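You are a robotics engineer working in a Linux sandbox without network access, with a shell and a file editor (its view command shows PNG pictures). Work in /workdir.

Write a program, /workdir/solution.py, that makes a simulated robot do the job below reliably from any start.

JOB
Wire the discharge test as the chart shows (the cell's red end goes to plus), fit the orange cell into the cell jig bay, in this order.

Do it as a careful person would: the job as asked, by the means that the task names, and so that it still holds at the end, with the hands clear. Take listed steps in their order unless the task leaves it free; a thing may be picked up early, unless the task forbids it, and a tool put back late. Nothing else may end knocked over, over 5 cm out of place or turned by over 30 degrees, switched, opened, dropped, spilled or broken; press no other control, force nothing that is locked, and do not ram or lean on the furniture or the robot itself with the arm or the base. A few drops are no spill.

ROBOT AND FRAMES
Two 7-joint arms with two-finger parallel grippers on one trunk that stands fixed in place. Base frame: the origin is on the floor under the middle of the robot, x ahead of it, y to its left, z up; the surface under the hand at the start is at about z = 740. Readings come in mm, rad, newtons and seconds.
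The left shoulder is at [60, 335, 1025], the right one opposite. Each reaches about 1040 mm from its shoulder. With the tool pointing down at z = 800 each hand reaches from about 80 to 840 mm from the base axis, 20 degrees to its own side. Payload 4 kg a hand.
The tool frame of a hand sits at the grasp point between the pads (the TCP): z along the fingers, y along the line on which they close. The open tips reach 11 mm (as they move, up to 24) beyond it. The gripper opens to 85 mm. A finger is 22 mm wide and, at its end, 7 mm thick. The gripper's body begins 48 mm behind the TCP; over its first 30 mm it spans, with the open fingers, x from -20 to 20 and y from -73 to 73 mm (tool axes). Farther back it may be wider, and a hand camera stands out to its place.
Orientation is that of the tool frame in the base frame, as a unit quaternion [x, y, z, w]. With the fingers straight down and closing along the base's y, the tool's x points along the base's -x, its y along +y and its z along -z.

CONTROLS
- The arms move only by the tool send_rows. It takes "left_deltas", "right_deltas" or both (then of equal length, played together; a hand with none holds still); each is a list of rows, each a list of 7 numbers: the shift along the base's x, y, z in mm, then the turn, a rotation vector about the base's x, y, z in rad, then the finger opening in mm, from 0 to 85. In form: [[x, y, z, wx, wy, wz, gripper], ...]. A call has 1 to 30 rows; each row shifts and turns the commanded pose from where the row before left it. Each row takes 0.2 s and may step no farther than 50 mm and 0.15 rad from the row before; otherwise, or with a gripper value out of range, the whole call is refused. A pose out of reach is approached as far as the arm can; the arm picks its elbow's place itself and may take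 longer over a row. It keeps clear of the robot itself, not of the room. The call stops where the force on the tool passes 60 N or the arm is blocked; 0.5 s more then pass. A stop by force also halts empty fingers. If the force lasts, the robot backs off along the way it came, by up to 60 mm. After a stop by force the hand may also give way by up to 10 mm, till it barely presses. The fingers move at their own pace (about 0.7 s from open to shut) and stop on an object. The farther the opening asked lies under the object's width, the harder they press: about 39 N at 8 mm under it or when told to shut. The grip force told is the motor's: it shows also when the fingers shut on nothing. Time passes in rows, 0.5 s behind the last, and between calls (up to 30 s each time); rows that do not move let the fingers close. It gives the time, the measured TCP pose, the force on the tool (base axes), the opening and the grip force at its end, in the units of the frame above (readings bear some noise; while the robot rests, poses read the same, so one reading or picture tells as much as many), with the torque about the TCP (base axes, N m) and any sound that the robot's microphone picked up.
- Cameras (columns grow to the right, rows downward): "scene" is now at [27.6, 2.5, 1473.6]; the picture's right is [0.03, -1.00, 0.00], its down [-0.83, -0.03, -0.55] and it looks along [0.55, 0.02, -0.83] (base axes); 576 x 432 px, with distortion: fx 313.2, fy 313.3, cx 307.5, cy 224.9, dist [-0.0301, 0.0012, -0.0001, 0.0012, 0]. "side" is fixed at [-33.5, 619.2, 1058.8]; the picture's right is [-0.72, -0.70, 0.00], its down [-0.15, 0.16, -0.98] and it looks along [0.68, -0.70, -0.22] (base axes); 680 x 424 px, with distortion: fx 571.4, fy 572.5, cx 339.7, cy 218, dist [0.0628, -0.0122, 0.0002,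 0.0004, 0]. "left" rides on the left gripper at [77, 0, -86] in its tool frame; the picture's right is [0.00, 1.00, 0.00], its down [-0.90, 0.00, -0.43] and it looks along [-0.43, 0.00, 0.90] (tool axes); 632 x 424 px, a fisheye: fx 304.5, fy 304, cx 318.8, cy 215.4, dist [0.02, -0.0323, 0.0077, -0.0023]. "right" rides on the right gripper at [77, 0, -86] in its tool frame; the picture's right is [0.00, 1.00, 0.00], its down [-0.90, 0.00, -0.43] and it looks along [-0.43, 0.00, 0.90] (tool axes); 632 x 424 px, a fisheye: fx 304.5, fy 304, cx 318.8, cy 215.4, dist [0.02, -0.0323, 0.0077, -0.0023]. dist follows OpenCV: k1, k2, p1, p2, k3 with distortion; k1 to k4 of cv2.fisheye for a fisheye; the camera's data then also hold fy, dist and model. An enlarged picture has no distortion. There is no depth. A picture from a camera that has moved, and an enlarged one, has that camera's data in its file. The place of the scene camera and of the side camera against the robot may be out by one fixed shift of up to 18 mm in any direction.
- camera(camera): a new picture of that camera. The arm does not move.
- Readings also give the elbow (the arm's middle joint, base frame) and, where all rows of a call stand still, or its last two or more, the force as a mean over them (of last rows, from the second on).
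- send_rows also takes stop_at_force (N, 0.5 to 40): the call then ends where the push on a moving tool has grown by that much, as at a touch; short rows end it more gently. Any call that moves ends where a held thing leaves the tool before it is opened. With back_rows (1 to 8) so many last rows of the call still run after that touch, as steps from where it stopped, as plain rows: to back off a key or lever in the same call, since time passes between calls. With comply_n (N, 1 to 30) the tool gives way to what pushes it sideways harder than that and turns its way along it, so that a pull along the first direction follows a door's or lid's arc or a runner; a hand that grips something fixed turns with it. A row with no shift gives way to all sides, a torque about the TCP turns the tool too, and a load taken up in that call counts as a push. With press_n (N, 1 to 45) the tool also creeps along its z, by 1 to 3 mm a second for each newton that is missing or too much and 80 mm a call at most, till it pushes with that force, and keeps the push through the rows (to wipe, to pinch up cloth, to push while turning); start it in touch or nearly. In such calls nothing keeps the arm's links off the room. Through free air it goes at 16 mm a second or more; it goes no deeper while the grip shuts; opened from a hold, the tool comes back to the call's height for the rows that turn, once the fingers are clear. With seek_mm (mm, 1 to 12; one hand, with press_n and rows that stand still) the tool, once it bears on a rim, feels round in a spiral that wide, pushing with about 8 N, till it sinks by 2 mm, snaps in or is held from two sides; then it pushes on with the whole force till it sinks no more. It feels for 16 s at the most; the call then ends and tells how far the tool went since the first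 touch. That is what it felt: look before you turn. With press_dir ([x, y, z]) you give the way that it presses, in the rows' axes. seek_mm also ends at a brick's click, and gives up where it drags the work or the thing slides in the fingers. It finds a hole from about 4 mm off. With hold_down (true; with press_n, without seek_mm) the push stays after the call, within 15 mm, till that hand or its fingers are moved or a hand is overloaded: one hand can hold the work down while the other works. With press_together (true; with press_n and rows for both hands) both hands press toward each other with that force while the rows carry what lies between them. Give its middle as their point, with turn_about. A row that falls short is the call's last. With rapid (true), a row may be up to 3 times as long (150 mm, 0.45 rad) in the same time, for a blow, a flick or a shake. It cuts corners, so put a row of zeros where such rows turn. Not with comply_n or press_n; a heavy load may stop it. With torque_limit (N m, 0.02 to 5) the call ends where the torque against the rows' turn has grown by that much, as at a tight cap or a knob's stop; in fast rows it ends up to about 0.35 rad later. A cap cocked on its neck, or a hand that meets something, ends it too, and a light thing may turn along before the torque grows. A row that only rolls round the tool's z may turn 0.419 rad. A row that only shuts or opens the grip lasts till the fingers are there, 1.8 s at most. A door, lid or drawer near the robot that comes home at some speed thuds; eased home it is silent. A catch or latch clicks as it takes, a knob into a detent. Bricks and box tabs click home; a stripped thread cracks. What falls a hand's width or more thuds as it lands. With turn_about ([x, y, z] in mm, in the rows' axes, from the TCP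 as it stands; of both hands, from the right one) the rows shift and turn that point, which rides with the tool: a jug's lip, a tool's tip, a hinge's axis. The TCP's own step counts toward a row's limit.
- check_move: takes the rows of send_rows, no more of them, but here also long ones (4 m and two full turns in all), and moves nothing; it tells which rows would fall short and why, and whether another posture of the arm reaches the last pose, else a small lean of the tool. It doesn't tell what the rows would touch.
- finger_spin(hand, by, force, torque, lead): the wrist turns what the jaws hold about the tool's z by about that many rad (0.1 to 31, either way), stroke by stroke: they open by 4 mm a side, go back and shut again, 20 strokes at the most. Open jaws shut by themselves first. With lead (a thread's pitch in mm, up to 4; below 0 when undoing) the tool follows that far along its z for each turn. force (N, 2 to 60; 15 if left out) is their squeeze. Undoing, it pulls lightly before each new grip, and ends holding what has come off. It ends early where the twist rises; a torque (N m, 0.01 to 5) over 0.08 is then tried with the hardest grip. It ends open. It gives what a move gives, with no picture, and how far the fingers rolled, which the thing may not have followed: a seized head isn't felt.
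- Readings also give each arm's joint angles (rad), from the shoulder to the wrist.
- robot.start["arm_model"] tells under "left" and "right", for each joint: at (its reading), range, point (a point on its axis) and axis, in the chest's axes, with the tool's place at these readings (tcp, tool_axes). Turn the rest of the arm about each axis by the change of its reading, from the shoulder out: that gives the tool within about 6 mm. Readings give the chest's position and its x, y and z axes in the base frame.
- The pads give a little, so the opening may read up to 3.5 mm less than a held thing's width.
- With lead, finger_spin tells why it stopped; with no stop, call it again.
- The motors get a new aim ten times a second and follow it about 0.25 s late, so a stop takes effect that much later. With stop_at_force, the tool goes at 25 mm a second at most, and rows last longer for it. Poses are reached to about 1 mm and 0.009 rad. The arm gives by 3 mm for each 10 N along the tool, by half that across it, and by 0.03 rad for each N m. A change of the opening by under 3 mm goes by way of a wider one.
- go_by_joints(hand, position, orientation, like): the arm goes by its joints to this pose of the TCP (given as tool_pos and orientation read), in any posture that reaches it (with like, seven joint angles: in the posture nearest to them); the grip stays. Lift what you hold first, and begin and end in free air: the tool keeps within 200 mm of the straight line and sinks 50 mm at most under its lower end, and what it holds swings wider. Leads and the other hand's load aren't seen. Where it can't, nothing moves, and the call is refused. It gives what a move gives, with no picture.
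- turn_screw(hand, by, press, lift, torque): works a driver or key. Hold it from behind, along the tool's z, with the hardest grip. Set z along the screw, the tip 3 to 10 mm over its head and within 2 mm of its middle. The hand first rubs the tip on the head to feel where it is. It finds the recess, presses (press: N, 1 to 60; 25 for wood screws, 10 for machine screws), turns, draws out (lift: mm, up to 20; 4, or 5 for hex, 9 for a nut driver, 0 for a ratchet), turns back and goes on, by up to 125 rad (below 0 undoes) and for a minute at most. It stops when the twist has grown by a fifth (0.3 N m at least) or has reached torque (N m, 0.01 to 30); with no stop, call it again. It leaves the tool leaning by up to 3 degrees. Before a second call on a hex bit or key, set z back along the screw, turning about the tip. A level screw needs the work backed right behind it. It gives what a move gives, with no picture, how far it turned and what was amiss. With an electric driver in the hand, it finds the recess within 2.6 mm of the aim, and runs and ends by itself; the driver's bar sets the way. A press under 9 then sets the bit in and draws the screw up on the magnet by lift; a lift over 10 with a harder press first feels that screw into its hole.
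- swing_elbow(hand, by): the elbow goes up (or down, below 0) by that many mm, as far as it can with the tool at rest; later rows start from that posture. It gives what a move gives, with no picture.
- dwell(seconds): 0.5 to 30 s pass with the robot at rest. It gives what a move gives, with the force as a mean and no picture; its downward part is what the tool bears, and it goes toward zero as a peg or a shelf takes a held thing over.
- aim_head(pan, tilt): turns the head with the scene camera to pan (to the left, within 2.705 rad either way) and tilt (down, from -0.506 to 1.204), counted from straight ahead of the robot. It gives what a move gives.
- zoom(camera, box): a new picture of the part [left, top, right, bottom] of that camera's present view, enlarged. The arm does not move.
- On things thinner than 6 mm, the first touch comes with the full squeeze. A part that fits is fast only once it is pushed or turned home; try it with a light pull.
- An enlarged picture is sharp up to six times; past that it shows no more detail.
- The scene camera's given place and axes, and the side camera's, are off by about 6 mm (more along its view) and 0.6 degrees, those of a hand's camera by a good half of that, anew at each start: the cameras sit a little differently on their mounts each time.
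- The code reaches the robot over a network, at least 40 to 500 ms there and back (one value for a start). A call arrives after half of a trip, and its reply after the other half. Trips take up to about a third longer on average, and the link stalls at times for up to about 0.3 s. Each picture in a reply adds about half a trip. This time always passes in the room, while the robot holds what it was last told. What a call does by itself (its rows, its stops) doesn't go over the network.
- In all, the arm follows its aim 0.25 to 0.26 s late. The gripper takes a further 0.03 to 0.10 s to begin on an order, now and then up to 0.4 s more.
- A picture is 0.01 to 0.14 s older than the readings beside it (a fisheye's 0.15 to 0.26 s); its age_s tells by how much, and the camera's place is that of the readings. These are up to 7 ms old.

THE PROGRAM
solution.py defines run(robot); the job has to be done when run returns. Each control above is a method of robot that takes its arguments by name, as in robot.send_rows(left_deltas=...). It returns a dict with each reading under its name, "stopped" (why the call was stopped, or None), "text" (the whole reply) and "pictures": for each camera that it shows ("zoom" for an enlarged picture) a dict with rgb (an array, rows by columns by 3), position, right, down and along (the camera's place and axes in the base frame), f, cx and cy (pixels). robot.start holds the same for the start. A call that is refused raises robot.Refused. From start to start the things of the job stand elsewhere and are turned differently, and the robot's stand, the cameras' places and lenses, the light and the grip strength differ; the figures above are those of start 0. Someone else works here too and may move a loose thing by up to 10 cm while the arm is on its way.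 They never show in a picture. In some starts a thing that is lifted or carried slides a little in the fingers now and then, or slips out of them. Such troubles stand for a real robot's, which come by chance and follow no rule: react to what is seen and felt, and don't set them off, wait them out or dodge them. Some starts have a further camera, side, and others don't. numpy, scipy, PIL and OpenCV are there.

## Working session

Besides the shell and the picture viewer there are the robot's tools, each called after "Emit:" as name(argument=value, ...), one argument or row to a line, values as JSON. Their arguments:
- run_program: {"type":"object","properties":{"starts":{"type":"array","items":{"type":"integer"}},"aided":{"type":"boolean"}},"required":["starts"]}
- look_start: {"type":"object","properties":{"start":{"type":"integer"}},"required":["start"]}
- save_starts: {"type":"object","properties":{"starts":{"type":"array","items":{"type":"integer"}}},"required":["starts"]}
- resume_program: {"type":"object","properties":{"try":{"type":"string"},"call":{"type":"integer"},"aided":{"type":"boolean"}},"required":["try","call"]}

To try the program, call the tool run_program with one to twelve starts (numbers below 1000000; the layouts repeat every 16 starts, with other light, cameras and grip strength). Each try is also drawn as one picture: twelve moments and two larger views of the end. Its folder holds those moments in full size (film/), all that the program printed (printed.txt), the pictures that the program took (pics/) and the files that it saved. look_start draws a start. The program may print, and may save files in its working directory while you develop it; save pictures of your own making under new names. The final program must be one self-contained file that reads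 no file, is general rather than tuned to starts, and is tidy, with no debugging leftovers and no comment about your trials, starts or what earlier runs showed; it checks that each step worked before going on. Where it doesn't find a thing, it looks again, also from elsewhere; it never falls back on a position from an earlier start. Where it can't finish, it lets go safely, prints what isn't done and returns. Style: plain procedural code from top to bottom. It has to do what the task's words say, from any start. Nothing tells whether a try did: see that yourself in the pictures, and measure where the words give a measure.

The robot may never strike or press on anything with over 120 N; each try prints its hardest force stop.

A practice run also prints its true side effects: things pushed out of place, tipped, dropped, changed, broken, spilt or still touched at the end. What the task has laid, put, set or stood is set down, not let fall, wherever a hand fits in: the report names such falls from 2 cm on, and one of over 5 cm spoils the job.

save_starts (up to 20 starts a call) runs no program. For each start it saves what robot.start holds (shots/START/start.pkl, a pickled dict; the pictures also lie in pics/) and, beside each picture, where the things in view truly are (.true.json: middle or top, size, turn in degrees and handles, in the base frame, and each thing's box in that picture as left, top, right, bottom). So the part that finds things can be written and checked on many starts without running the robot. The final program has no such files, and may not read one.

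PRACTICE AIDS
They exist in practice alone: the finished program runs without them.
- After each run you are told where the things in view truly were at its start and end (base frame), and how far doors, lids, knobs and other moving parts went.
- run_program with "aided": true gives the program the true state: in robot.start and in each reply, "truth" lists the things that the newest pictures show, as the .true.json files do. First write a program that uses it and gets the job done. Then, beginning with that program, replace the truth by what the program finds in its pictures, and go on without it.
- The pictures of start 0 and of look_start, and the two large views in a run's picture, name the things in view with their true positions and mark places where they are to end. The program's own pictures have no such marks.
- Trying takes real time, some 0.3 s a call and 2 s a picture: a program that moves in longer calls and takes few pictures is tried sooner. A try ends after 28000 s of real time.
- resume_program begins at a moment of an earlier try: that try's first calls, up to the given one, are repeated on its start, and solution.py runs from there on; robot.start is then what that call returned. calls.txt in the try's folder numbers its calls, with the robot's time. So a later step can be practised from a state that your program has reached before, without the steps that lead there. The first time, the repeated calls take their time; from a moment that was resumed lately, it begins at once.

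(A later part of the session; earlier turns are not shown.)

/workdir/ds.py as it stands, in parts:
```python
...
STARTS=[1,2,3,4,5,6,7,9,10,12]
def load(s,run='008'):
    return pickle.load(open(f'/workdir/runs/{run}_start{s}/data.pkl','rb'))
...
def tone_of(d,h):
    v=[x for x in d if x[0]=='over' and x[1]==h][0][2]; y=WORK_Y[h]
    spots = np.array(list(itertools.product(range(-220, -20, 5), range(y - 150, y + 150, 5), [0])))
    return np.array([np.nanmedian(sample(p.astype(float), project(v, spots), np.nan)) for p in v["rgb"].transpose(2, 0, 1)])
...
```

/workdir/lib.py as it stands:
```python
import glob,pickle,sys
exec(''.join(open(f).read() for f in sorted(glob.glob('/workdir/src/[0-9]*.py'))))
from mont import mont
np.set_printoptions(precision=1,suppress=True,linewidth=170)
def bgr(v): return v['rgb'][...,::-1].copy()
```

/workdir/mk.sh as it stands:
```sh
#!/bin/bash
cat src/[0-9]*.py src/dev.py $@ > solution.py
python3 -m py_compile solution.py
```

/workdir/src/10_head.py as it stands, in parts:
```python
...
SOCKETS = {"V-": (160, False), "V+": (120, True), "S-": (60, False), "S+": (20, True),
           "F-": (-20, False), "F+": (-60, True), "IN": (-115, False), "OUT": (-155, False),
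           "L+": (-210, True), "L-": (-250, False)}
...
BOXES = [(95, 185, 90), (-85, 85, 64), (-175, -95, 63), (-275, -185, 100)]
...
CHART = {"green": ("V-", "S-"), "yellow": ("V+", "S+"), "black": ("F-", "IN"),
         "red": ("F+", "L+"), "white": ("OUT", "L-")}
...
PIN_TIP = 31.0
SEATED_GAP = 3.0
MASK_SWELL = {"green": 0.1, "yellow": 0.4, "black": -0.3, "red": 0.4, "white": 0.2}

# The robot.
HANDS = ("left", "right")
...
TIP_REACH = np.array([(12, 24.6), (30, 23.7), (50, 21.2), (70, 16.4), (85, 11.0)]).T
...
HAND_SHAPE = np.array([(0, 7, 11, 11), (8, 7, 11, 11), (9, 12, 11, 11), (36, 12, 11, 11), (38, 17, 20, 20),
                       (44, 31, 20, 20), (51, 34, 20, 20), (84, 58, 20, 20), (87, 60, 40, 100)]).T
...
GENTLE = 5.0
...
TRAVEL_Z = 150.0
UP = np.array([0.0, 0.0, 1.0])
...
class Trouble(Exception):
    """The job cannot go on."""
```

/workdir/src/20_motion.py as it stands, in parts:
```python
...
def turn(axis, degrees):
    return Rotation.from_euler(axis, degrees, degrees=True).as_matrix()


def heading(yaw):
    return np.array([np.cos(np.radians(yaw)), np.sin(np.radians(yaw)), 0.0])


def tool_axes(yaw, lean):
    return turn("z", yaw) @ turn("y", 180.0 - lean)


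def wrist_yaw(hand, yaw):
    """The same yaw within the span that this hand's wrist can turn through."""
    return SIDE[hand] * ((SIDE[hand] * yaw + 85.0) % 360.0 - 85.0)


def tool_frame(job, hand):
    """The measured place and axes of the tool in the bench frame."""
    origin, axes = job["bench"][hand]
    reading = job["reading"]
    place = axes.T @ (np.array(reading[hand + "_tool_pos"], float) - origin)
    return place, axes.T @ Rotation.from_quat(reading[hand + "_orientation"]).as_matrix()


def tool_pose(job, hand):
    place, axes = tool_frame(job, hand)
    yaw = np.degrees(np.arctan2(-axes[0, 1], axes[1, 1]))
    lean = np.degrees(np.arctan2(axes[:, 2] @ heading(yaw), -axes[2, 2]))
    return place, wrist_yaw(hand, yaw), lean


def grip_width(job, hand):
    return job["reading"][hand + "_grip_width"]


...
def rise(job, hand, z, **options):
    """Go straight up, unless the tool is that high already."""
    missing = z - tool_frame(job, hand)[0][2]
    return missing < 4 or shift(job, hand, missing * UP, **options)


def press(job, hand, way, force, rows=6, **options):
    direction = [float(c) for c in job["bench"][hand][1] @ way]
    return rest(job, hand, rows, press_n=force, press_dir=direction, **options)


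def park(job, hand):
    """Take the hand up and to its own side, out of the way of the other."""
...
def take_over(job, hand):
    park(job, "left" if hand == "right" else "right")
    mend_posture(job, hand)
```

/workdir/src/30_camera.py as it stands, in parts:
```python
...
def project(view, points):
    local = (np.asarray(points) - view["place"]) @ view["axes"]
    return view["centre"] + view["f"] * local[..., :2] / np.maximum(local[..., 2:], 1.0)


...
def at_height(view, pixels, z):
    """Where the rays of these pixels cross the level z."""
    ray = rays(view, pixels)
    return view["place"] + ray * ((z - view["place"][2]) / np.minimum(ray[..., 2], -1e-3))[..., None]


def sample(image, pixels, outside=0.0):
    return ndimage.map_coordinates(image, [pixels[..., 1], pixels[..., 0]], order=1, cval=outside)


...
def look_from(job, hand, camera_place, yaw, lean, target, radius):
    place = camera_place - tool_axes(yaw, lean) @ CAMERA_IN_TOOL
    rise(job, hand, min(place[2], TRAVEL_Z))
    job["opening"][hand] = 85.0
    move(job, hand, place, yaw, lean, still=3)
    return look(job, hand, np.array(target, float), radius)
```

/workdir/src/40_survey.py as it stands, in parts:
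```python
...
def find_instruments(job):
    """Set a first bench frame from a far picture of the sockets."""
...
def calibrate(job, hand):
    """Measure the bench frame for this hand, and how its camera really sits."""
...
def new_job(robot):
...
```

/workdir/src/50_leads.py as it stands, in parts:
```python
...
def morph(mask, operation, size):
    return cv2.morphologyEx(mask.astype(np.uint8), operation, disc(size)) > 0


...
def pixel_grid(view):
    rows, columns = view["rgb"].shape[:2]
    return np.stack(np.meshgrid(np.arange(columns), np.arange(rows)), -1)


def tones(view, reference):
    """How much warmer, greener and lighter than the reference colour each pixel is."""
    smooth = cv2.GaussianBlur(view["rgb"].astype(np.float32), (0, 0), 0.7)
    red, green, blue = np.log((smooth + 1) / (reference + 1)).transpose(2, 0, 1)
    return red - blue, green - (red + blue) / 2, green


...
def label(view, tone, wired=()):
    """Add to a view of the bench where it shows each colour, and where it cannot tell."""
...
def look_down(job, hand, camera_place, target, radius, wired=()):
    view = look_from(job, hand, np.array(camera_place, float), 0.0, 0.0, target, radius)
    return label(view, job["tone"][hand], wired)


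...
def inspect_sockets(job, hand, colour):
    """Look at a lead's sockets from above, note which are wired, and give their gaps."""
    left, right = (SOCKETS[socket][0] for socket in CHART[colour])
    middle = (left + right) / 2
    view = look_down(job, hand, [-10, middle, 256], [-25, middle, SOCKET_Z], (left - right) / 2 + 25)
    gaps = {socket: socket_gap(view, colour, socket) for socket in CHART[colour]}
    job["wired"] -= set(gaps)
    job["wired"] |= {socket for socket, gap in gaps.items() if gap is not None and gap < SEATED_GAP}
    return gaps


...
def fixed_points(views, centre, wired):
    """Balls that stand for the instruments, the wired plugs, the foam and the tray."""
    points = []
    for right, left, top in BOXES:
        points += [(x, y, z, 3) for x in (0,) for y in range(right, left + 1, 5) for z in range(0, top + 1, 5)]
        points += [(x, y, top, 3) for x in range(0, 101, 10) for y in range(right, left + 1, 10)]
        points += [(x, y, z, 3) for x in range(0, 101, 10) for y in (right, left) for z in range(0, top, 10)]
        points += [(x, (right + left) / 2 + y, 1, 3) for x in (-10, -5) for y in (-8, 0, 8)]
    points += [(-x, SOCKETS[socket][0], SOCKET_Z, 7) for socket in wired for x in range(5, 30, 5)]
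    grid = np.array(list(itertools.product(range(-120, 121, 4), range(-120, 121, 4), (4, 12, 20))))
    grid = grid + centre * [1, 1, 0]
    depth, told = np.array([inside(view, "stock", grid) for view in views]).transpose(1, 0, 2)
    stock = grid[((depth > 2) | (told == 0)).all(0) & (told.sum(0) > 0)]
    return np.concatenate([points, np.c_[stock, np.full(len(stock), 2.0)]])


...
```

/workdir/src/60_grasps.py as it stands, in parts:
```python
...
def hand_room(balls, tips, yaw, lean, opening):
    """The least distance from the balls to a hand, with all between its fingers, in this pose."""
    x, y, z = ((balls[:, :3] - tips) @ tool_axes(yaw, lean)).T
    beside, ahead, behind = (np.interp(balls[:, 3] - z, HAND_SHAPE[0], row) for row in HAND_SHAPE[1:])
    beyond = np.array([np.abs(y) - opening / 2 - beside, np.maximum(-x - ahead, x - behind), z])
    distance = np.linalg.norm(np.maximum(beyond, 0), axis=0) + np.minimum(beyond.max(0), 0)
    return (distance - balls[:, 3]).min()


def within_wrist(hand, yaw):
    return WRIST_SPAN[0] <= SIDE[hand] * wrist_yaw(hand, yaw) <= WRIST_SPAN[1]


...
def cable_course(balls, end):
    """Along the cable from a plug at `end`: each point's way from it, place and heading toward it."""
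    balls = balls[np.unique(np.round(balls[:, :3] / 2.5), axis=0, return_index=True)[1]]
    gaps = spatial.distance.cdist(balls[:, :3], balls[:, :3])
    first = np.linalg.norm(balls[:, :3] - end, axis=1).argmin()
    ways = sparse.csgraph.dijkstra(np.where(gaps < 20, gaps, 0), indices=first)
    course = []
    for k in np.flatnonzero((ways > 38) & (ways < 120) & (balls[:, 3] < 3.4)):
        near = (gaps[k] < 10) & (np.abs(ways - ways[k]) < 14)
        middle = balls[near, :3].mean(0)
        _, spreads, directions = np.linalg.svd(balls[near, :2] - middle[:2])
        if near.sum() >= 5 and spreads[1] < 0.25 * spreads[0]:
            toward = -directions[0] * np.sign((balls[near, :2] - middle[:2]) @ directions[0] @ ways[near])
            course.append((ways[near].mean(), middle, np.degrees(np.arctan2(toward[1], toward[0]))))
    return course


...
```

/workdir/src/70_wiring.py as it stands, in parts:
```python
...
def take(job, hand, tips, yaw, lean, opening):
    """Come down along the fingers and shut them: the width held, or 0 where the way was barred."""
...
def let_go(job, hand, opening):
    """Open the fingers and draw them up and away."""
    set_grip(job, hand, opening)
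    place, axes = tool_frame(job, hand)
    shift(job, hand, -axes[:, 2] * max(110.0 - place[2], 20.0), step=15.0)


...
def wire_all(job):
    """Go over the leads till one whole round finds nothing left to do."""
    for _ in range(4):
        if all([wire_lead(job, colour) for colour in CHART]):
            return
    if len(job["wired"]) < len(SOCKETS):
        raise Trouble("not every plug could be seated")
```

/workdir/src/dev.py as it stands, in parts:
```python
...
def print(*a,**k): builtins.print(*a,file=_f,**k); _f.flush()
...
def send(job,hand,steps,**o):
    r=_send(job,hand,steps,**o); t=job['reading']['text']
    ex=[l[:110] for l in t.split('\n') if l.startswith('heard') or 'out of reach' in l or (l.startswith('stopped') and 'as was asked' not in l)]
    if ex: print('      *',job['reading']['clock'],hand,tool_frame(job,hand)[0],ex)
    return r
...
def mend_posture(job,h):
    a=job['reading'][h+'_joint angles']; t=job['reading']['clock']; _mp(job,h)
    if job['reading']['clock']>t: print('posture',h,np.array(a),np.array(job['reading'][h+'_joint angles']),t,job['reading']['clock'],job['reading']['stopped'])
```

View /workdir/v/a.png

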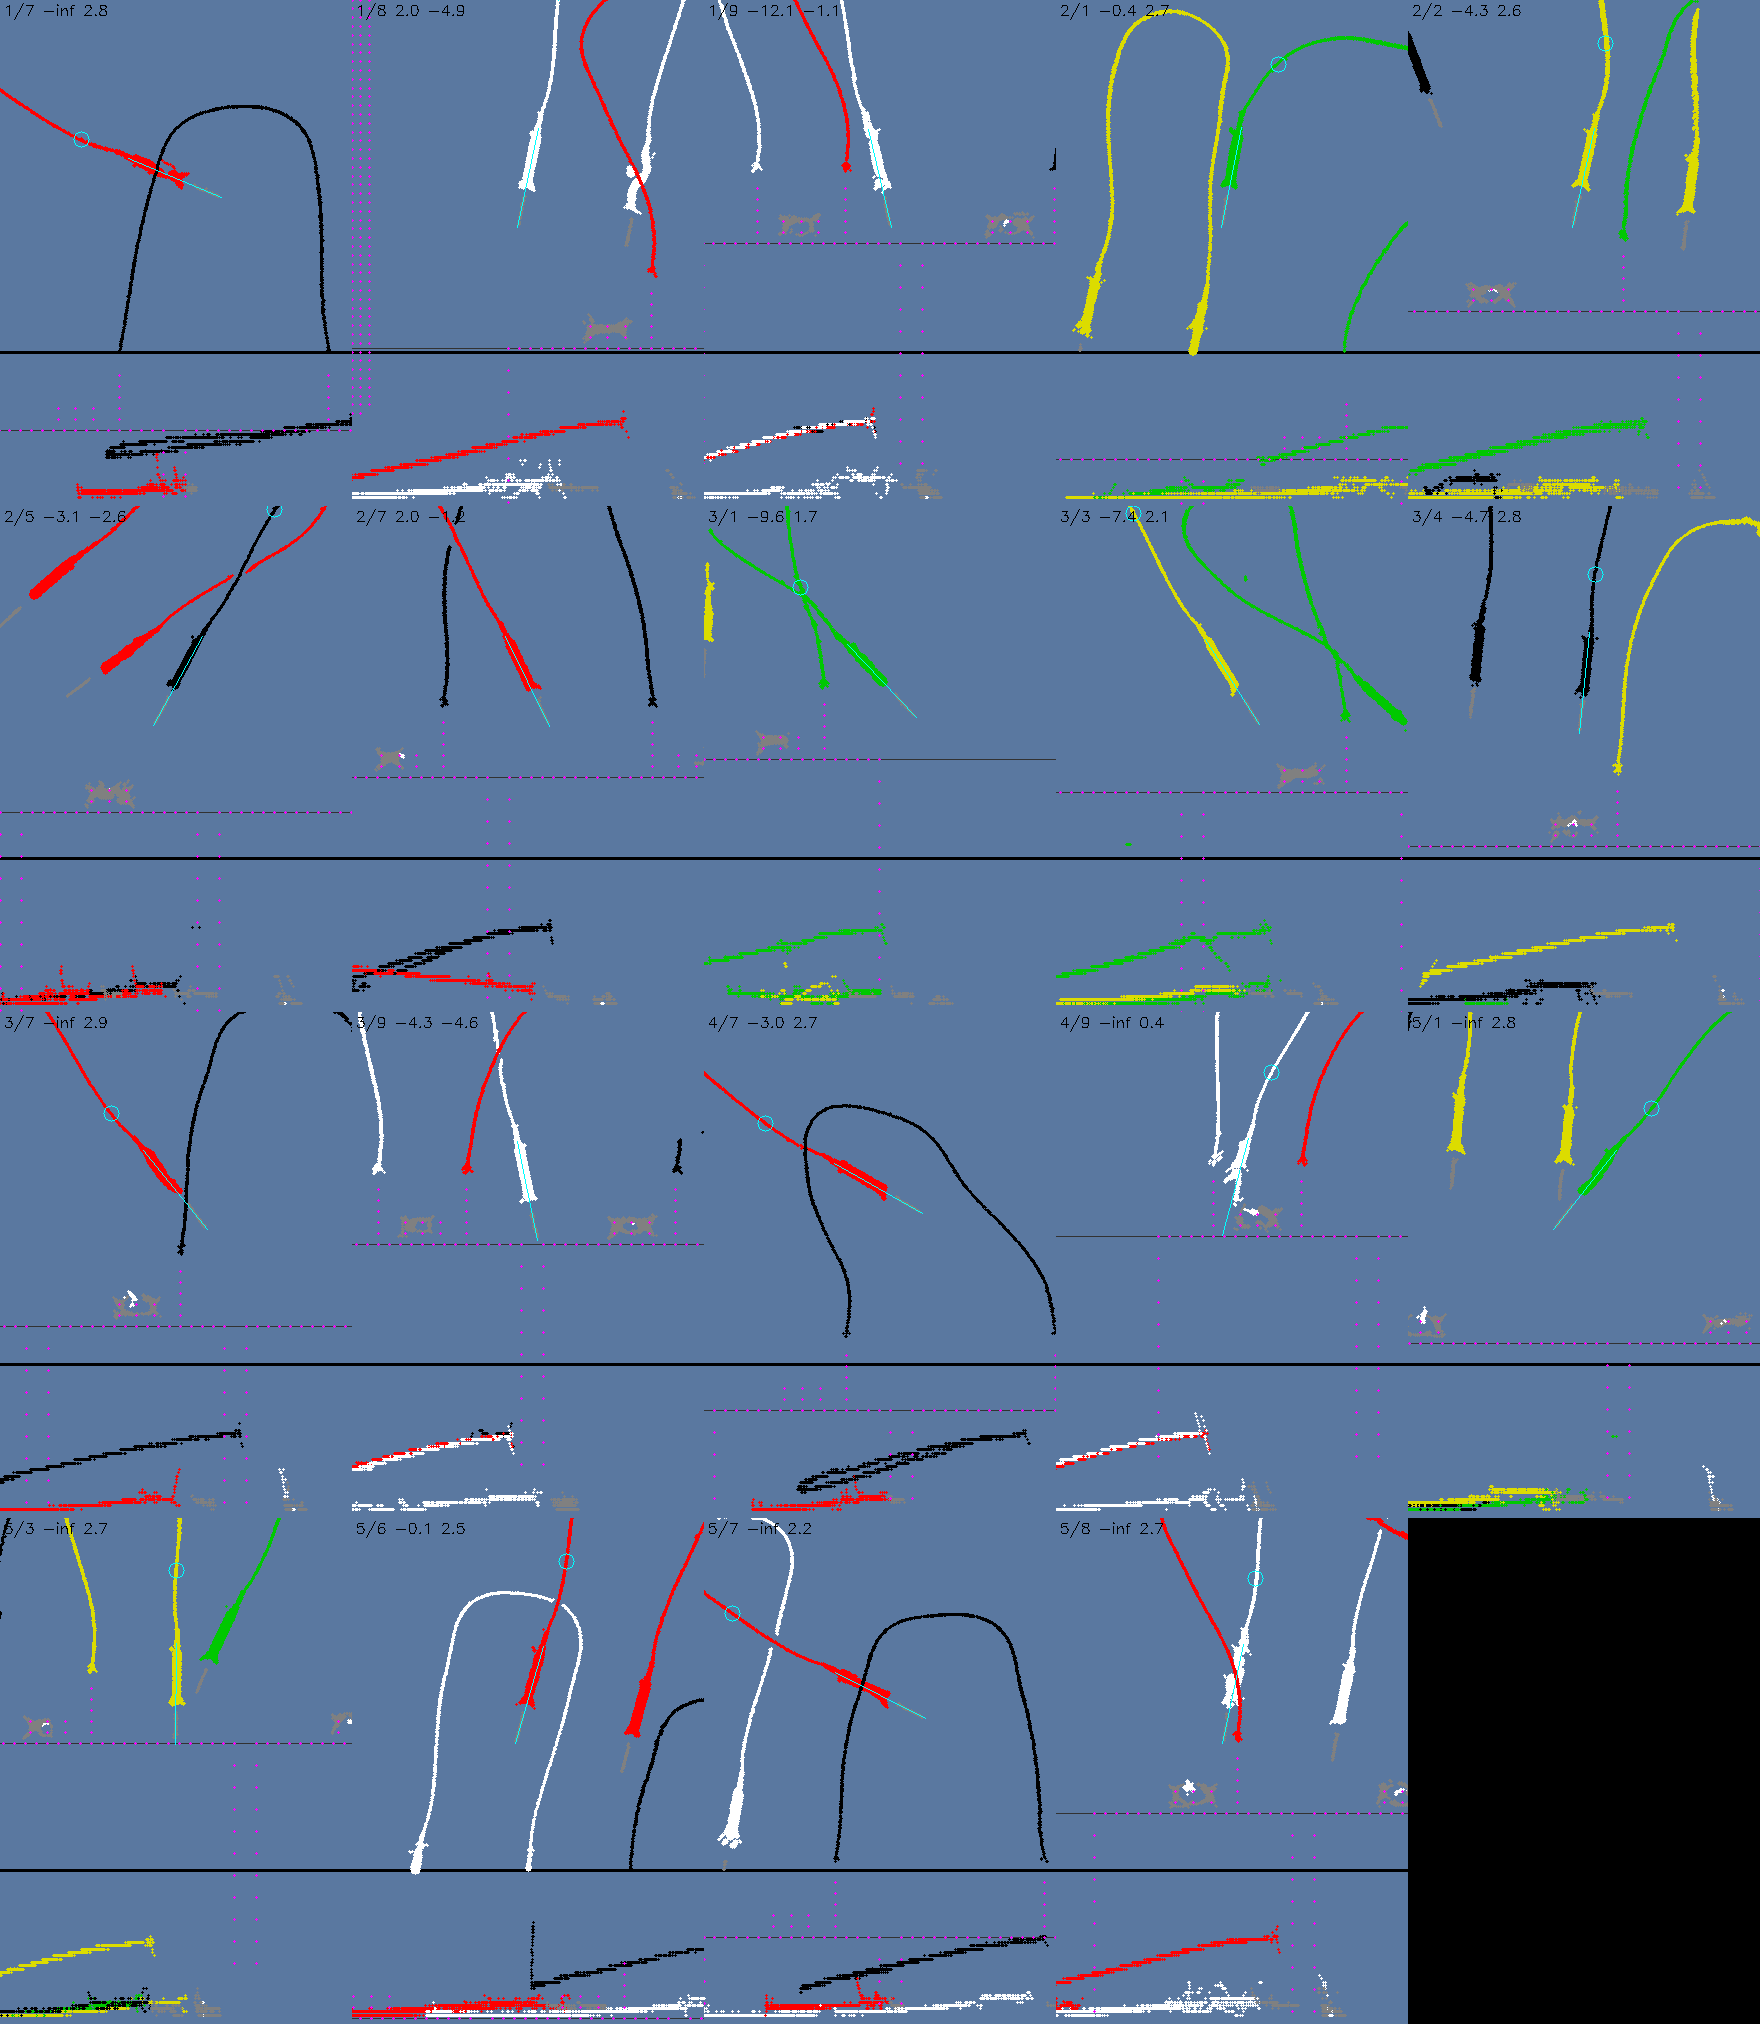

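```bash
cd /workdir; python3 - <<'E'
def sub(f,a,b,n=1):
    s=open(f).read(); assert s.count(a)>=1,(f,a); open(f,'w').write(s.replace(a,b,n))
sub('src/60_grasps.py','''    """The least distance from the balls to a hand, with all between its fingers, in this pose."""
    x, y, z = ((balls[:, :3] - tips) @ tool_axes(yaw, lean)).T
    beside, ahead, behind = (np.interp(balls[:, 3] - z, HAND_SHAPE[0], row) for row in HAND_SHAPE[1:])
''','''    """The least distance from the balls to a hand in this pose, with all between its fingers.

    Cables give way to the hand's flanks, so they only count against the fingertips' path.
    """
    x, y, z = ((balls[:, :3] - tips) @ tool_axes(yaw, lean)).T
    height = np.where(balls[:, 3] < CABLE_BALL, 0.0, balls[:, 3] - z)
    beside, ahead, behind = (np.interp(height, HAND_SHAPE[0], row) for row in HAND_SHAPE[1:])
''')
sub('src/60_grasps.py','(balls[:, 3] < 3.4)','(balls[:, 3] < CABLE_BALL)')
sub('src/60_grasps.py','gaps = spatial.distance.cdist(balls[:, :3], balls[:, :3])','gaps = spatial.distance.squareform(spatial.distance.pdist(balls[:, :3] * [1, 1, 2.5]))')
sub('src/10_head.py','SEATED_GAP = 3.0\n','SEATED_GAP = 3.5\nCABLE_BALL = 3.0\n')
sub('src/50_leads.py','[-10, middle, 256]','[-3, middle, 256]')
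sub('src/50_leads.py','np.full(len(stock), 2.0)','np.full(len(stock), 3.0)')
sub('src/50_leads.py','(depth > 2) | (told == 0)','(depth > 3) | (told == 0)')
sub('src/50_leads.py','for x in (0,) for y','for y'); sub('src/50_leads.py','[(x, y, z, 3) for y in range(right, left + 1, 5)','[(0, y, z, 3) for y in range(right, left + 1, 5)')
E
cat >> src/dev.py <<'E'
DATA=[]
def _slim(v): return {k:x for k,x in v.items() if k not in('depths','hidden')}
def _wrap(name,after):
    f=globals()[name]
    def g(*a,**k):
        r=f(*a,**k); after(r,*a,**k); return r
    globals()[name]=g
_last={}
def _t(job): return '%6.1f'%job['reading']['clock']
_wrap('look_down',lambda r,job,h,*a:_last.update(v=r,job=job))
def _a(r,job,h,c): print(_t(job),c,'gaps',{k:g and float(g) for k,g in r.items()}); DATA.append(('inspect',job['reading']['clock'],h,c,_slim(_last['v']),job['tone'][h]))
_wrap('inspect_sockets',_a)
def _a(r,job,h,c,n): print(_t(job),'  ends',r); DATA.append(('ends',job['reading']['clock'],h,c,_slim(_last['v']),job['tone'][h],set(job['wired'])))
_wrap('loose_ends',_a)
_wrap('survey',lambda r,job,h,c:DATA.append(('survey',job['reading']['clock'],h,c,[_slim(v) for v in r[0]],job['tone'][h],set(job['wired']))))
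_wrap('plug_grasp',lambda r,h,p,c,cl:print('         plug',p,'room %.1f'%r[0],r[1] and r[1][3]))
_wrap('cable_grasp',lambda r,h,p,c,cl:print('         pinch %.1f'%r[0],r[1] and r[1][0],'way %.0f toward %.0f'%r[2:]))
_wrap('clear_spot',lambda r,job,*a:print(_t(job),'  spot',r))
_wrap('take',lambda r,job,h,tips,*a:print(_t(job),'  took',r,tool_frame(job,h)[0]+tool_frame(job,h)[1][:,2]*24.5-tips))
_wrap('push_home',lambda r,job,h,home:print(_t(job),'  pushed',r,tool_frame(job,h)[0]-home,grip_width(job,h)))
for _n in('plug_in','move_end','reseat'): _wrap(_n,lambda r,job,*a,_n=_n:print(_t(job),' ',_n,r))
_mv=move
def move(job,hand,place,*a,**k):
    r=_mv(job,hand,place,*a,**k)
    if not r and k.get('step',40)>2: print('        move short',_t(job),np.array(place,float),tool_frame(job,hand)[0],job['reading'][hand+'_ft_force'],grip_width(job,hand))
    return r
_send2=send
def send(job,hand,steps,**o):
    r=_send2(job,hand,steps,**o); return r
if 'run' in globals():
    _run=run
    def run(robot):
        try: _run(robot)
        finally: pickle.dump(DATA,open('data.pkl','wb'))
E
sed -i "s/l.startswith('heard') or/(l.startswith('heard') and l.strip()!='heard: snap') or/" src/dev.py
cat > src/90_run.py <<'E'


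def run(robot):
    job = new_job(robot)
    try:
        find_instruments(job)
        for hand in ("right", "left"):
            calibrate(job, hand)
        wire_all(job)
    except Trouble as trouble:
        print(trouble)
    for hand in HANDS:
        park(job, hand)
E
./mk.sh; (python3 c7.py 1 2 3 4 5 > /tmp/a.txt 2>&1 &  python3 c7.py 6 7 9 10 12 > /tmp/b.txt 2>&1; wait); cat /tmp/a.txt /tmp/b.txt | grep -v gaps | grep -v 'room [12]' | sed 's/np.float64//g'
```

```text
1 7 red [-118.2  -97.2    6.    67.1    0.    -0.4] room -inf None pinch 2.8 way 39 toward 65 [-132.1 -131.8    0. ] 1.9s
1 9 white [ -37.1 -196.1    6.    13.     0.    -0.2] room -8.2 (17.0,) pinch 1.9 way 89 toward 12 [-118.8 -213.3   -1. ] 1.8s
2 1 green [-135.8  109.4    6.   -10.9    0.     4.1] room -0.4 (20.0,) pinch 2.7 way 50 toward -47 [-179.5  129.1   -1. ] 2.2s
2 2 yellow [-68.5  43.8   6.  -12.9   0.    0.2] room 0.7 (17.0,) pinch 2.9 way 37 toward -6 [-102.9   51.8   -1. ] 2.3s
2 5 black [-66.8 -99.8   6.  -28.7   0.    3.4] room -3.1 (17.0,) pinch -1.0 way 89 toward -36 [-141.5  -56.8   -1. ] 2.1s
3 1 green [-41.6 180.4   6.   43.2   0.    1.6] room -9.6 (17.0,) pinch -2.9 way 70 toward 59 [-86.7 129.5   0.6] 2.0s
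3 4 black [-82.3   5.9   6.   -6.1   0.   -3.6] room 0.3 (17.0,) pinch 2.9 way 38 toward -4 [-116.1    8.7   -0.2] 2.0s
3 7 red [ -68.1 -122.5    6.    39.4    0.    -3.3] room -inf None pinch 2.9 way 38 toward 38 [ -96.6 -146.7   -0.9] 1.4s
3 9 white [ -32.3 -184.1    6.    11.8    0.     0.7] room -3.9 (20.0,) pinch -2.1 way 84 toward 12 [-114.7 -199.7   -1. ] 1.7s
4 7 red [-104.8 -107.3    6.    60.5    0.    -2.9] room -0.2 (17.0,) pinch 2.6 way 50 toward 54 [-130.3 -151.7   -1. ] 1.8s
4 9 white [ -30.1 -238.2    2.3  -15.1   -7.5    3.2] room -inf None pinch 2.7 way 47 toward -28 [ -73.5 -224.3   -1. ] 1.7s
5 1 green [-76.1  79.7   6.  -38.4   0.    3.8] room -inf None pinch 2.8 way 39 toward -38 [-106.7  104.9   -0.4] 1.8s
5 3 yellow [-30.7  58.3   6.   -0.4   0.   -4.5] room -inf None pinch 2.7 way 50 toward -4 [-78.7  58.3  -1. ] 1.8s
5 6 red [-154.5 -155.9    6.   -16.3    0.     3.8] room -0.1 (20.0,) pinch 2.5 way 56 toward -9 [-207.6 -141.5   -0.7] 2.1s
5 7 red [-113.6 -101.7    6.    62.9    0.    -3.2] room -inf None pinch 2.2 way 68 toward 54 [-146.6 -160.8    0.7] 2.0s
5 8 white [ -62.2 -210.5    6.   -11.6    0.    -1.7] room -inf None pinch 2.8 way 41 toward -9 [-100.5 -202.4    0.2] 2.1s
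6 1 green [-46.4  89.    6.  -24.2   0.    2.2] room -8.2 (17.0,) pinch 2.8 way 42 toward -20 [-82.9 105.9  -1. ] 1.9s
6 3 yellow [-50.2  75.2   6.   12.2   0.   -7.2] room -inf None pinch 2.8 way 41 toward 13 [-90.3  65.4  -0.2] 1.5s
6 5 black [-119.2  -63.3    6.   -12.5    0.    -1.3] room -4.0 (20.0,) pinch 2.5 way 59 toward -46 [-170.   -39.4   -0.9] 1.9s
6 6 red [ -69.3 -133.3    6.   -13.9    0.     3.5] room 0.9 (17.0,) pinch 2.6 way 53 toward -1 [-120.1 -122.7   -1. ] 2.0s
6 7 red [ -53.3 -100.4    6.    35.7    0.    -4. ] room -10.9 (17.0,) pinch 2.6 way 52 toward 37 [ -92.2 -130.3   -0.9] 1.7s
6 9 white [ -30.3 -235.2    6.   -16.9    0.    -1.4] room -inf None pinch -4.0 way 39 toward -18 [ -66.  -225.     0.4] 1.9s
7 2 yellow [-72.2  54.7   6.  -12.2   0.    3.4] room -10.7 (17.0,) pinch -1.5 way 73 toward -0 [-143.2   65.7   -1. ] 2.3s
7 4 black [-68.4   8.2   6.    4.2   0.   -2.4] room -inf None pinch 2.8 way 40 toward 5 [-103.8    4.6    0.9] 2.4s
7 5 black [-31.1 -52.1   6.    5.7   0.    5.3] room -inf None pinch 2.8 way 38 toward 5 [-66.  -54.8   0.7] 2.0s
7 7 red [ -55.6 -137.4    6.    25.4    0.    -4. ] room -inf None pinch 2.8 way 40 toward 24 [ -91.2 -155.1    0.8] 2.0s
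7 8 white [-121.8 -254.3    6.    31.3    0.     3.2] room -4.8 (17.0,) pinch 2.6 way 49 toward 38 [-162.7 -279.2   -0.2] 2.3s
7 9 white [-105.2 -150.5    8.6   61.2   -1.5    0.5] room -1.2 (17.0,) pinch 2.7 way 45 toward 57 [-125.9 -189.3    1.2] 1.9s
9 1 green [-30.7 117.9   6.    2.3   0.    3.6] room -inf None pinch 2.8 way 39 toward 2 [-68.4 117.3  -0.5] 1.8s
9 7 red [ -63.  -132.8    6.    27.4    0.    -4.9] room -inf None pinch 2.9 way 37 toward 27 [ -95.4 -150.5   -0.9] 1.6s
10 7 red [-119.7  -93.9    6.    69.1    0.    -3.9] room -inf None pinch 2.8 way 40 toward 66 [-133.4 -131.2   -0.6] 1.6s
10 9 white [ -30.8 -222.9    6.    -5.6    0.     6.4] room -inf None pinch -1.9 way 83 toward -9 [-110.  -211.5   -1. ] 2.1s
12 7 red [ -82.4 -116.5    6.    48.3    0.    -5. ] room -inf None pinch 2.8 way 40 toward 45 [-109.1 -146.8   -0.2] 1.9s
12 9 white [ -28.3 -241.7    6.   -21.     0.     0.4] room -inf None pinch -1.2 way 44 toward -27 [ -67.1 -227.2   -0.3] 1.8s
```

```bash
cd /workdir; python3 - <<'E'
def sub(f,a,b,n=1):
    s=open(f).read(); assert s.count(a)>=1,(f,a); open(f,'w').write(s.replace(a,b,n))
sub('src/10_head.py','''# The robot.''','''# The cell, and where its middle lies in the jig's bay.
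CELL_LENGTH = 70.0
CELL_RADIUS = 10.5
BAY = np.array([40.7, 0.0, 77.0])

# The robot.''')
E
cat > src/80_cell.py <<'E'


# ---------------------------------------------------------------- the cell

def sight_cell(view, tone, z):
    """Where the cell's middle appears on the level z, and the heading of its red end; or None."""
    warm, green, light = tones(view, tone)
    millimetre = view["f"] / (view["place"][2] - z)
    orange = (warm > 1.1) & (green > -0.3) & (green < 0.19 * warm) & (light > -0.7)
    red = (warm > 1.1) & (green <= -0.3)
    solid = morph(morph(orange | red, cv2.MORPH_CLOSE, 6 * millimetre), cv2.MORPH_OPEN, 8 * millimetre)
    patches, count = ndimage.label(solid)
    spots = at_height(view, pixel_grid(view), z)[..., :2].astype(np.float32)
    for patch in (patches == k for k in range(1, count + 1)):
        middle, sides, angle = cv2.minAreaRect(spots[patch])
        if (0.85 < max(sides) / CELL_LENGTH < 1.6 and 2.4 < max(sides) / (min(sides) + 0.1) < 4.2
                and orange[patch].mean() > 0.55 and red[patch].mean() > 0.04):
            angle += 90 * (sides[1] > sides[0])
            toward_red = (spots[patch & red].mean(0) - middle) @ heading(angle)[:2]
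            return np.r_[middle, z], angle + 180 * (toward_red < 0)
    return None


def measure_cell(job, hand, rough):
    """The cell's middle and heading from two close views of this place, and the views; or None."""
    views = [look_down(job, hand, [min(rough[0] - 10, -3), rough[1] + y, 256], rough, 85, job["wired"])
             for y in (55, -55)]
    return cross_sightings(views, job["tone"][hand], rough[2])


def cross_sightings(views, tone, z):
    sightings = [sight_cell(view, tone, z) for view in views]
    if any(sighting is None for sighting in sightings):
        return None
    lines = [(spot - view["place"]) / np.linalg.norm(spot - view["place"]) for view, (spot, _) in zip(views, sightings)]
    across = [np.eye(3) - np.outer(line, line) for line in lines]
    middle = np.linalg.solve(sum(across), sum(a @ view["place"] for a, view in zip(across, views)))
    way = sum(heading(angle) for _, angle in sightings)
    return middle, np.degrees(np.arctan2(way[1], way[0])), views


def find_cell(job, hand):
    for x, y in [(-110, 230), (-30, 130), (-150, 60), (-110, -130), (-170, 280), (-30, -60)]:
        view = look_from(job, hand, np.array([x, y, 320.0]), 0.0, 0.0, [x + 20, y, 0], 200)
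        sighting = sight_cell(view, job["tone"][hand], CELL_RADIUS + 3)
        cell = sighting and measure_cell(job, hand, sighting[0])
        if cell:
            return cell
    raise Trouble("the orange cell was not found")


def plus_heading(job, hand):
    """The heading from the bay's middle to the red plus sign beside it."""
    for x in (-3, -40):
        view = look_from(job, hand, np.array([x, 0.0, 270.0]), 0.0, 0.0, BAY, 85)
        warm, green, _ = tones(view, job["tone"][hand])
        red = ((warm > 1.1) & (green < -0.3)).astype(np.float32)
        patch = np.array(list(itertools.product(range(-9, 10), range(-9, 10), [BOXES[1][2] - BAY[2]])))
        shares = {yaw: sample(red, project(view, BAY + 60 * heading(yaw) + patch)).mean() for yaw in (90, -90)}
        if max(shares.values()) > 0.03 > min(shares.values()):
            return max(shares, key=shares.get)
    raise Trouble("the bay's plus sign was not found")


def cell_grasp(job, hand, middle, toward_red, views):
    """A grasp of the cell by its two ends, leaning clear of the instruments where they are near."""
    yaw = toward_red - 90 if within_wrist(hand, toward_red - 90) else toward_red + 90
    balls = fixed_points(views, middle, job["wired"])
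    balls = balls[balls[:, 2] > middle[2] + CELL_RADIUS]
    options = []
    for lean in (0.0, -12.0, 12.0, -24.0, 24.0):
        grasp = middle + (3.5 + abs(lean) / 7) * UP, yaw, lean, 85.0
        options.append((min(hand_room(balls, *grasp[:3], 50.0), 15.0) - abs(lean) / 10, grasp))
    return max(options, key=lambda option: option[0])[1]


def holds_cell(job, hand):
    return abs(grip_width(job, hand) - CELL_LENGTH) < 3


def carry_cell(job, hand, middle, toward_red, views, plus):
    """Take the cell to the bay and lower it in, with its red end toward plus."""
    take(job, hand, *cell_grasp(job, hand, middle, toward_red, views))
    if not holds_cell(job, hand):
        let_go(job, hand, 85.0)
        return
    origin, axes = tool_frame(job, hand)
    _, yaw, lean = tool_pose(job, hand)
    final = wrist_yaw(hand, yaw + plus - toward_red)
    home = BAY - tool_axes(final, 0.0) @ ((middle - origin) @ axes * [1, 0, 1])
    high = max(origin[2] + 25, home[2] + 30)
    low = high if origin[2] > 60 else 82.0
    front = min(origin[0], -75.0) if origin[2] < 60 else origin[0]
    for pose in [(origin - axes[:, 2] * (low - origin[2]), yaw, lean), ([front, origin[1], low], yaw, lean),
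                 ([front, origin[1] / 2, high], final, 0.0), ([front, home[1], high], final, 0.0),
                 ([*home[:2], high], final, 0.0)]:
        move(job, hand, *pose, step=15.0)
        if not holds_cell(job, hand):
            let_go(job, hand, 85.0)
            return
    move(job, hand, home + 16 * UP, final, 0.0, step=4.0, within=0.4, stop_at_force=GENTLE)
    move(job, hand, home - UP, final, 0.0, step=2.0, stop_at_force=GENTLE)
    if holds_cell(job, hand) and tool_frame(job, hand)[0][2] > home[2] + 4:
        press(job, hand, -UP, 8, rows=3, seek_mm=5)
    let_go(job, hand, 80.0)


def fit_cell(job):
    hand = "left"
    take_over(job, hand)
    plus = plus_heading(job, hand)
    cell = find_cell(job, hand)
    for _ in range(6):
        carry_cell(job, hand, *cell, plus)
        mend_posture(job, hand)
        cell = measure_cell(job, hand, BAY) or find_cell(job, hand)
        if (np.abs(cell[0] - BAY) < [3.5, 4.0, 3.0]).all() and heading(cell[1]) @ heading(plus) > 0.99:
            job["cell fitted"] = True
            return
    raise Trouble("the cell would not settle in the bay")
E
cat > c8.py <<'E'
from ds import *
import time
for s in STARTS:
    b,d=load(s); T=tone_of(d,'left')
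    x=[x for x in d if x[0]=='cell'][0]; t=time.time()
    vs=[label(v,T) for v in x[2][1:]]
    r=cross_sightings(vs,T,13.5)
    o=sight_cell([x for x in d if x[0]=='over'][0][2],T,13.5)
    g=cell_grasp({'wired':set(SOCKETS)},'left',*r)
    print(s,x[3][0],r[0]-x[3][0],round((r[1]-x[3][1])%360-180,1),'over',o and o[0]-x[3][0],g[1:],'%.1f'%(time.time()-t),
      [sight_cell(y[2],tone_of(d,y[1]),13.5) is not None for y in d if y[0]=='over' and y[1]=='right'].count(True))
for s in (9,3,5,12):
    T=tone_of(load(s)[1],'left'); D,d=load(s,'009'); vs=[x for x in d if x[0]=='bay'][0][1]
    r=cross_sightings(vs,T,77); print(s,r[:2], sight_cell(vs[0],T,13.5))
E
python3 c8.py | sed 's/np.float64//g'
```

```text
1 [-26.7 245.   13.3] [ 1.5  0.3 -0.9] -0.6 over [2.3 0.1 0.2] ((-254.48720407485962), 0.0, 85.0) 1.1 0
2 [-71.9 237.2  13.3] [ 0.1 -0.1 -1.9] 0.1 over [ 0.9 -1.3  0.2] ((82.23011779785156), 0.0, 85.0) 1.2 0
3 [-168.2  246.4   13. ] [ 0.1  1.3 -1.1] 0.5 over [-1.8  1.3  0.5] ((76.35094833374023), 0.0, 85.0) 1.0 0
4 [-97.6 227.1  13.4] [ 0.2  0.4 -0.3] 0.1 over [ 1.2 -0.3  0.1] ((-262.9653763771057), 0.0, 85.0) 1.1 0
5 [-156.5  217.4   13.4] [-0.7 -0.5 -0.6] -0.2 over [-0.9 -0.8  0.1] ((-259.2463479042053), 0.0, 85.0) 0.9 0
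6 [-181.8  218.6   14.1] [-0.3  1.4 -0.4] 0.1 over [-1.3  0.5 -0.6] ((-265.96325647830963), 0.0, 85.0) 1.0 0
7 [-126.6  232.2   13.3] [-0.  -1.3  1.8] -0.7 over [-0.6 -0.3  0.2] ((88.1815299987793), 0.0, 85.0) 0.9 0
9 [  2.7 235.9  13.3] [ 1.4 -1.2 -0.8] -0.4 over [ 0.8 -0.9  0.2] ((-253.63421249389648), 0.0, 85.0) 1.1 0
10 [-122.5  241.4   13.1] [ 1.2 -0.5 -0.5] -0.3 over [ 1.8 -0.   0.4] ((-242.39771175384521), 0.0, 85.0) 0.9 0
12 [-101.1  222.3   13.8] [ 0.4 -1.5  0.5] 0.2 over [-0.3 -3.6 -0.3] ((-265.16825461387634), 0.0, 85.0) 1.0 0
9 (array([37.9, -0.6, 84.1]), (90.32520243152976)) (array([ 55.5, -20.3,  13.5]), (90.55545794963837))
3 (array([38.2, -1. , 84.8]), (90.03971123881638)) (array([ 54.8, -23.3,  13.5]), (89.98639678955078))
5 (array([38. , -0.6, 84.8]), (90.0132174231112)) (array([ 54.8, -20.8,  13.5]), (89.9891357421875))
12 (array([38.9,  0.6, 84.4]), (89.65826034545898)) (array([ 53.5, -18.3,  13.5]), (88.5282974243164))
```

```bash
cd /workdir; python3 - <<'E'
s=open('src/80_cell.py').read()
a=s.index('def measure_cell('); b=s.index('def find_cell(')
s=s[:a]+'''def crossing(views, spots):
    """The point nearest to the lines from each view's camera through its spot."""
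    lines = [spot - view["place"] for view, spot in zip(views, spots)]
    across = [np.eye(3) - np.outer(line, line) / (line @ line) for line in lines]
    return np.linalg.solve(sum(across), sum(a @ spot for a, spot in zip(across, spots)))


def place_cell(views, tone, z):
    """The middle and heading of a cell whose outline would appear as it does in these views."""
    sightings = [sight_cell(view, tone, z) for view in views]
    if not all(sightings):
        return None
    way = sum(heading(angle) for _, angle in sightings)
    toward_red = np.degrees(np.arctan2(way[1], way[0]))
    shape = np.array([turn("z", toward_red) @ turn("x", angle) @ [end * CELL_LENGTH / 2, CELL_RADIUS, 0]
                      for end in (-1, 1) for angle in range(0, 360, 15)])
    middle = seen = crossing(views, [spot for spot, _ in sightings])
    for _ in range(3):
        outlines = [at_height(view, project(view, middle + shape), z)[:, :2] for view in views]
        expected = [np.r_[cv2.minAreaRect(points.astype(np.float32))[0], z] for points in outlines]
        middle = middle + seen - crossing(views, expected)
    return middle, toward_red, views


def measure_cell(job, hand, rough):
    """The cell's middle and heading, with the two close views that show it; or None."""
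    views = [look_down(job, hand, [min(rough[0] - 10, -3), rough[1] + y, 256], rough, 85, job["wired"])
             for y in (55, -55)]
    return place_cell(views, job["tone"][hand], rough[2])


'''+s[b:]
a=s.index('def fit_cell(')
s=s[:a]+'''def press_cell(job, hand):
    """Press lightly on the cell with shut fingers; tell whether it lies on the bay's floor."""
    job["opening"][hand] = 0.0
    top = BAY + (CELL_RADIUS + TIP_REACH[1, 0] - 1) * UP
    move(job, hand, top + 25 * UP, 0.0, 0.0, still=3)
    move(job, hand, top - 5 * UP, step=2.0, stop_at_force=8.0)
    height = tool_frame(job, hand)[0][2] - top[2]
    rise(job, hand, TRAVEL_Z)
    return abs(height) < 2.5


def cell_in_bay(cell, plus):
    return (np.abs(cell[0] - BAY) < [4.0, 4.0, 9.0]).all() and heading(cell[1]) @ heading(plus) > 0.99


def fit_cell(job):
    hand = "left"
    take_over(job, hand)
    plus = plus_heading(job, hand)
    cell = find_cell(job, hand)
    for _ in range(6):
        lowered = carry_cell(job, hand, *cell, plus)
        cell = (lowered and measure_cell(job, hand, BAY)) or find_cell(job, hand)
        if cell_in_bay(cell, plus):
            flat = press_cell(job, hand)
            cell = measure_cell(job, hand, BAY) or find_cell(job, hand)
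            if flat and cell_in_bay(cell, plus):
                job["cell fitted"] = True
                return
        mend_posture(job, hand)
    raise Trouble("the cell would not settle in the bay")
'''
s=s.replace('''        let_go(job, hand, 85.0)
        return
''','''        let_go(job, hand, 85.0)
        return False
''').replace('''            let_go(job, hand, 85.0)
            return
''','''            let_go(job, hand, 85.0)
            return False
''').replace('''    let_go(job, hand, 80.0)
''','''    let_go(job, hand, 80.0)
    return True
''').replace('with its red end toward plus."""','with its red end toward plus; tell whether it got there."""')
open('src/80_cell.py','w').write(s)
open('src/90_run.py','w').write('''

# ---------------------------------------------------------------- the job

def run(robot):
    job = new_job(robot)
    try:
        find_instruments(job)
        for hand in ("right", "left"):
            calibrate(job, hand)
        wire_all(job)
        fit_cell(job)
        wire_all(job)
    except (Trouble, robot.Refused) as trouble:
        print(f"Stopping: {trouble}")
    for hand in HANDS:
        park(job, hand)
    for colour, sockets in CHART.items():
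        for socket in set(sockets) - job["wired"]:
            print(f"Not done: the {colour} lead is not seated in {socket}.")
    if not job["cell fitted"]:
        print("Not done: the cell is not fitted into the bay.")
''')
E
sed -i 's/cross_sightings/place_cell/' c8.py; python3 c8.py | sed 's/np.float64//g' | cut -c1-70
cat >> src/dev.py <<'E'
_wrap('measure_cell',lambda r,job,*a:print(_t(job),'cell',r and r[:2]))
_wrap('carry_cell',lambda r,job,*a:print(_t(job),'carried',r))
_wrap('press_cell',lambda r,job,*a:print(_t(job),'pressed',r))
_wrap('plus_heading',lambda r,job,*a:print(_t(job),'plus',r))
E
./mk.sh
```

```text
1 [-26.7 245.   13.3] [ 0.7  0.1 -2.1] -0.6 over [2.3 0.1 0.2] ((-254.
2 [-71.9 237.2  13.3] [ 0.6 -0.2 -2.8] 0.1 over [ 0.9 -1.3  0.2] ((82.
3 [-168.2  246.4   13. ] [ 0.5  1.2 -2.4] 0.5 over [-1.8  1.3  0.5] ((
4 [-97.6 227.1  13.4] [ 0.8  0.5 -0.9] 0.1 over [ 1.2 -0.3  0.1] ((-26
5 [-156.5  217.4   13.4] [-0.4 -0.5 -1.6] -0.2 over [-0.9 -0.8  0.1] (
6 [-181.8  218.6   14.1] [ 0.1  1.4 -0.9] 0.1 over [-1.3  0.5 -0.6] ((
7 [-126.6  232.2   13.3] [ 0.4 -1.3  1.3] -0.7 over [-0.6 -0.3  0.2] (
9 [  2.7 235.9  13.3] [-0.2 -1.7 -1.4] -0.4 over [ 0.8 -0.9  0.2] ((-2
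10 [-122.5  241.4   13.1] [ 1.4 -0.3 -3.1] -0.3 over [ 1.8 -0.   0.4] 
12 [-101.1  222.3   13.8] [ 0.9 -1.5 -0. ] 0.2 over [-0.3 -3.6 -0.3] (
9 (array([39.7, -0.5, 76.4]), (90.32520243152976)) (array([ 55.5, -20.
3 (array([39.8, -1.1, 77.5]), (90.03971123881638)) (array([ 54.8, -23.
5 (array([39.7, -0.6, 77.3]), (90.0132174231112)) (array([ 54.8, -20.8
12 (array([40.4,  0.7, 76.7]), (89.65826034545898)) (array([ 53.5, -18
```

```bash
cd /workdir; python3 - <<'E'
def sub(f,a,b,n=1):
    s=open(f).read(); assert s.count(a)>=1,(f,a); open(f,'w').write(s.replace(a,b,n))
sub('src/80_cell.py','''    return middle, toward_red, views
''','''    middle[2] = max(middle[2], CELL_RADIUS + 2)
    return middle, toward_red, views
''')
E
./mk.sh; python3 -m pyflakes solution.py 2>&1 | head
```

```text
python3.13: No module named pyflakes
```

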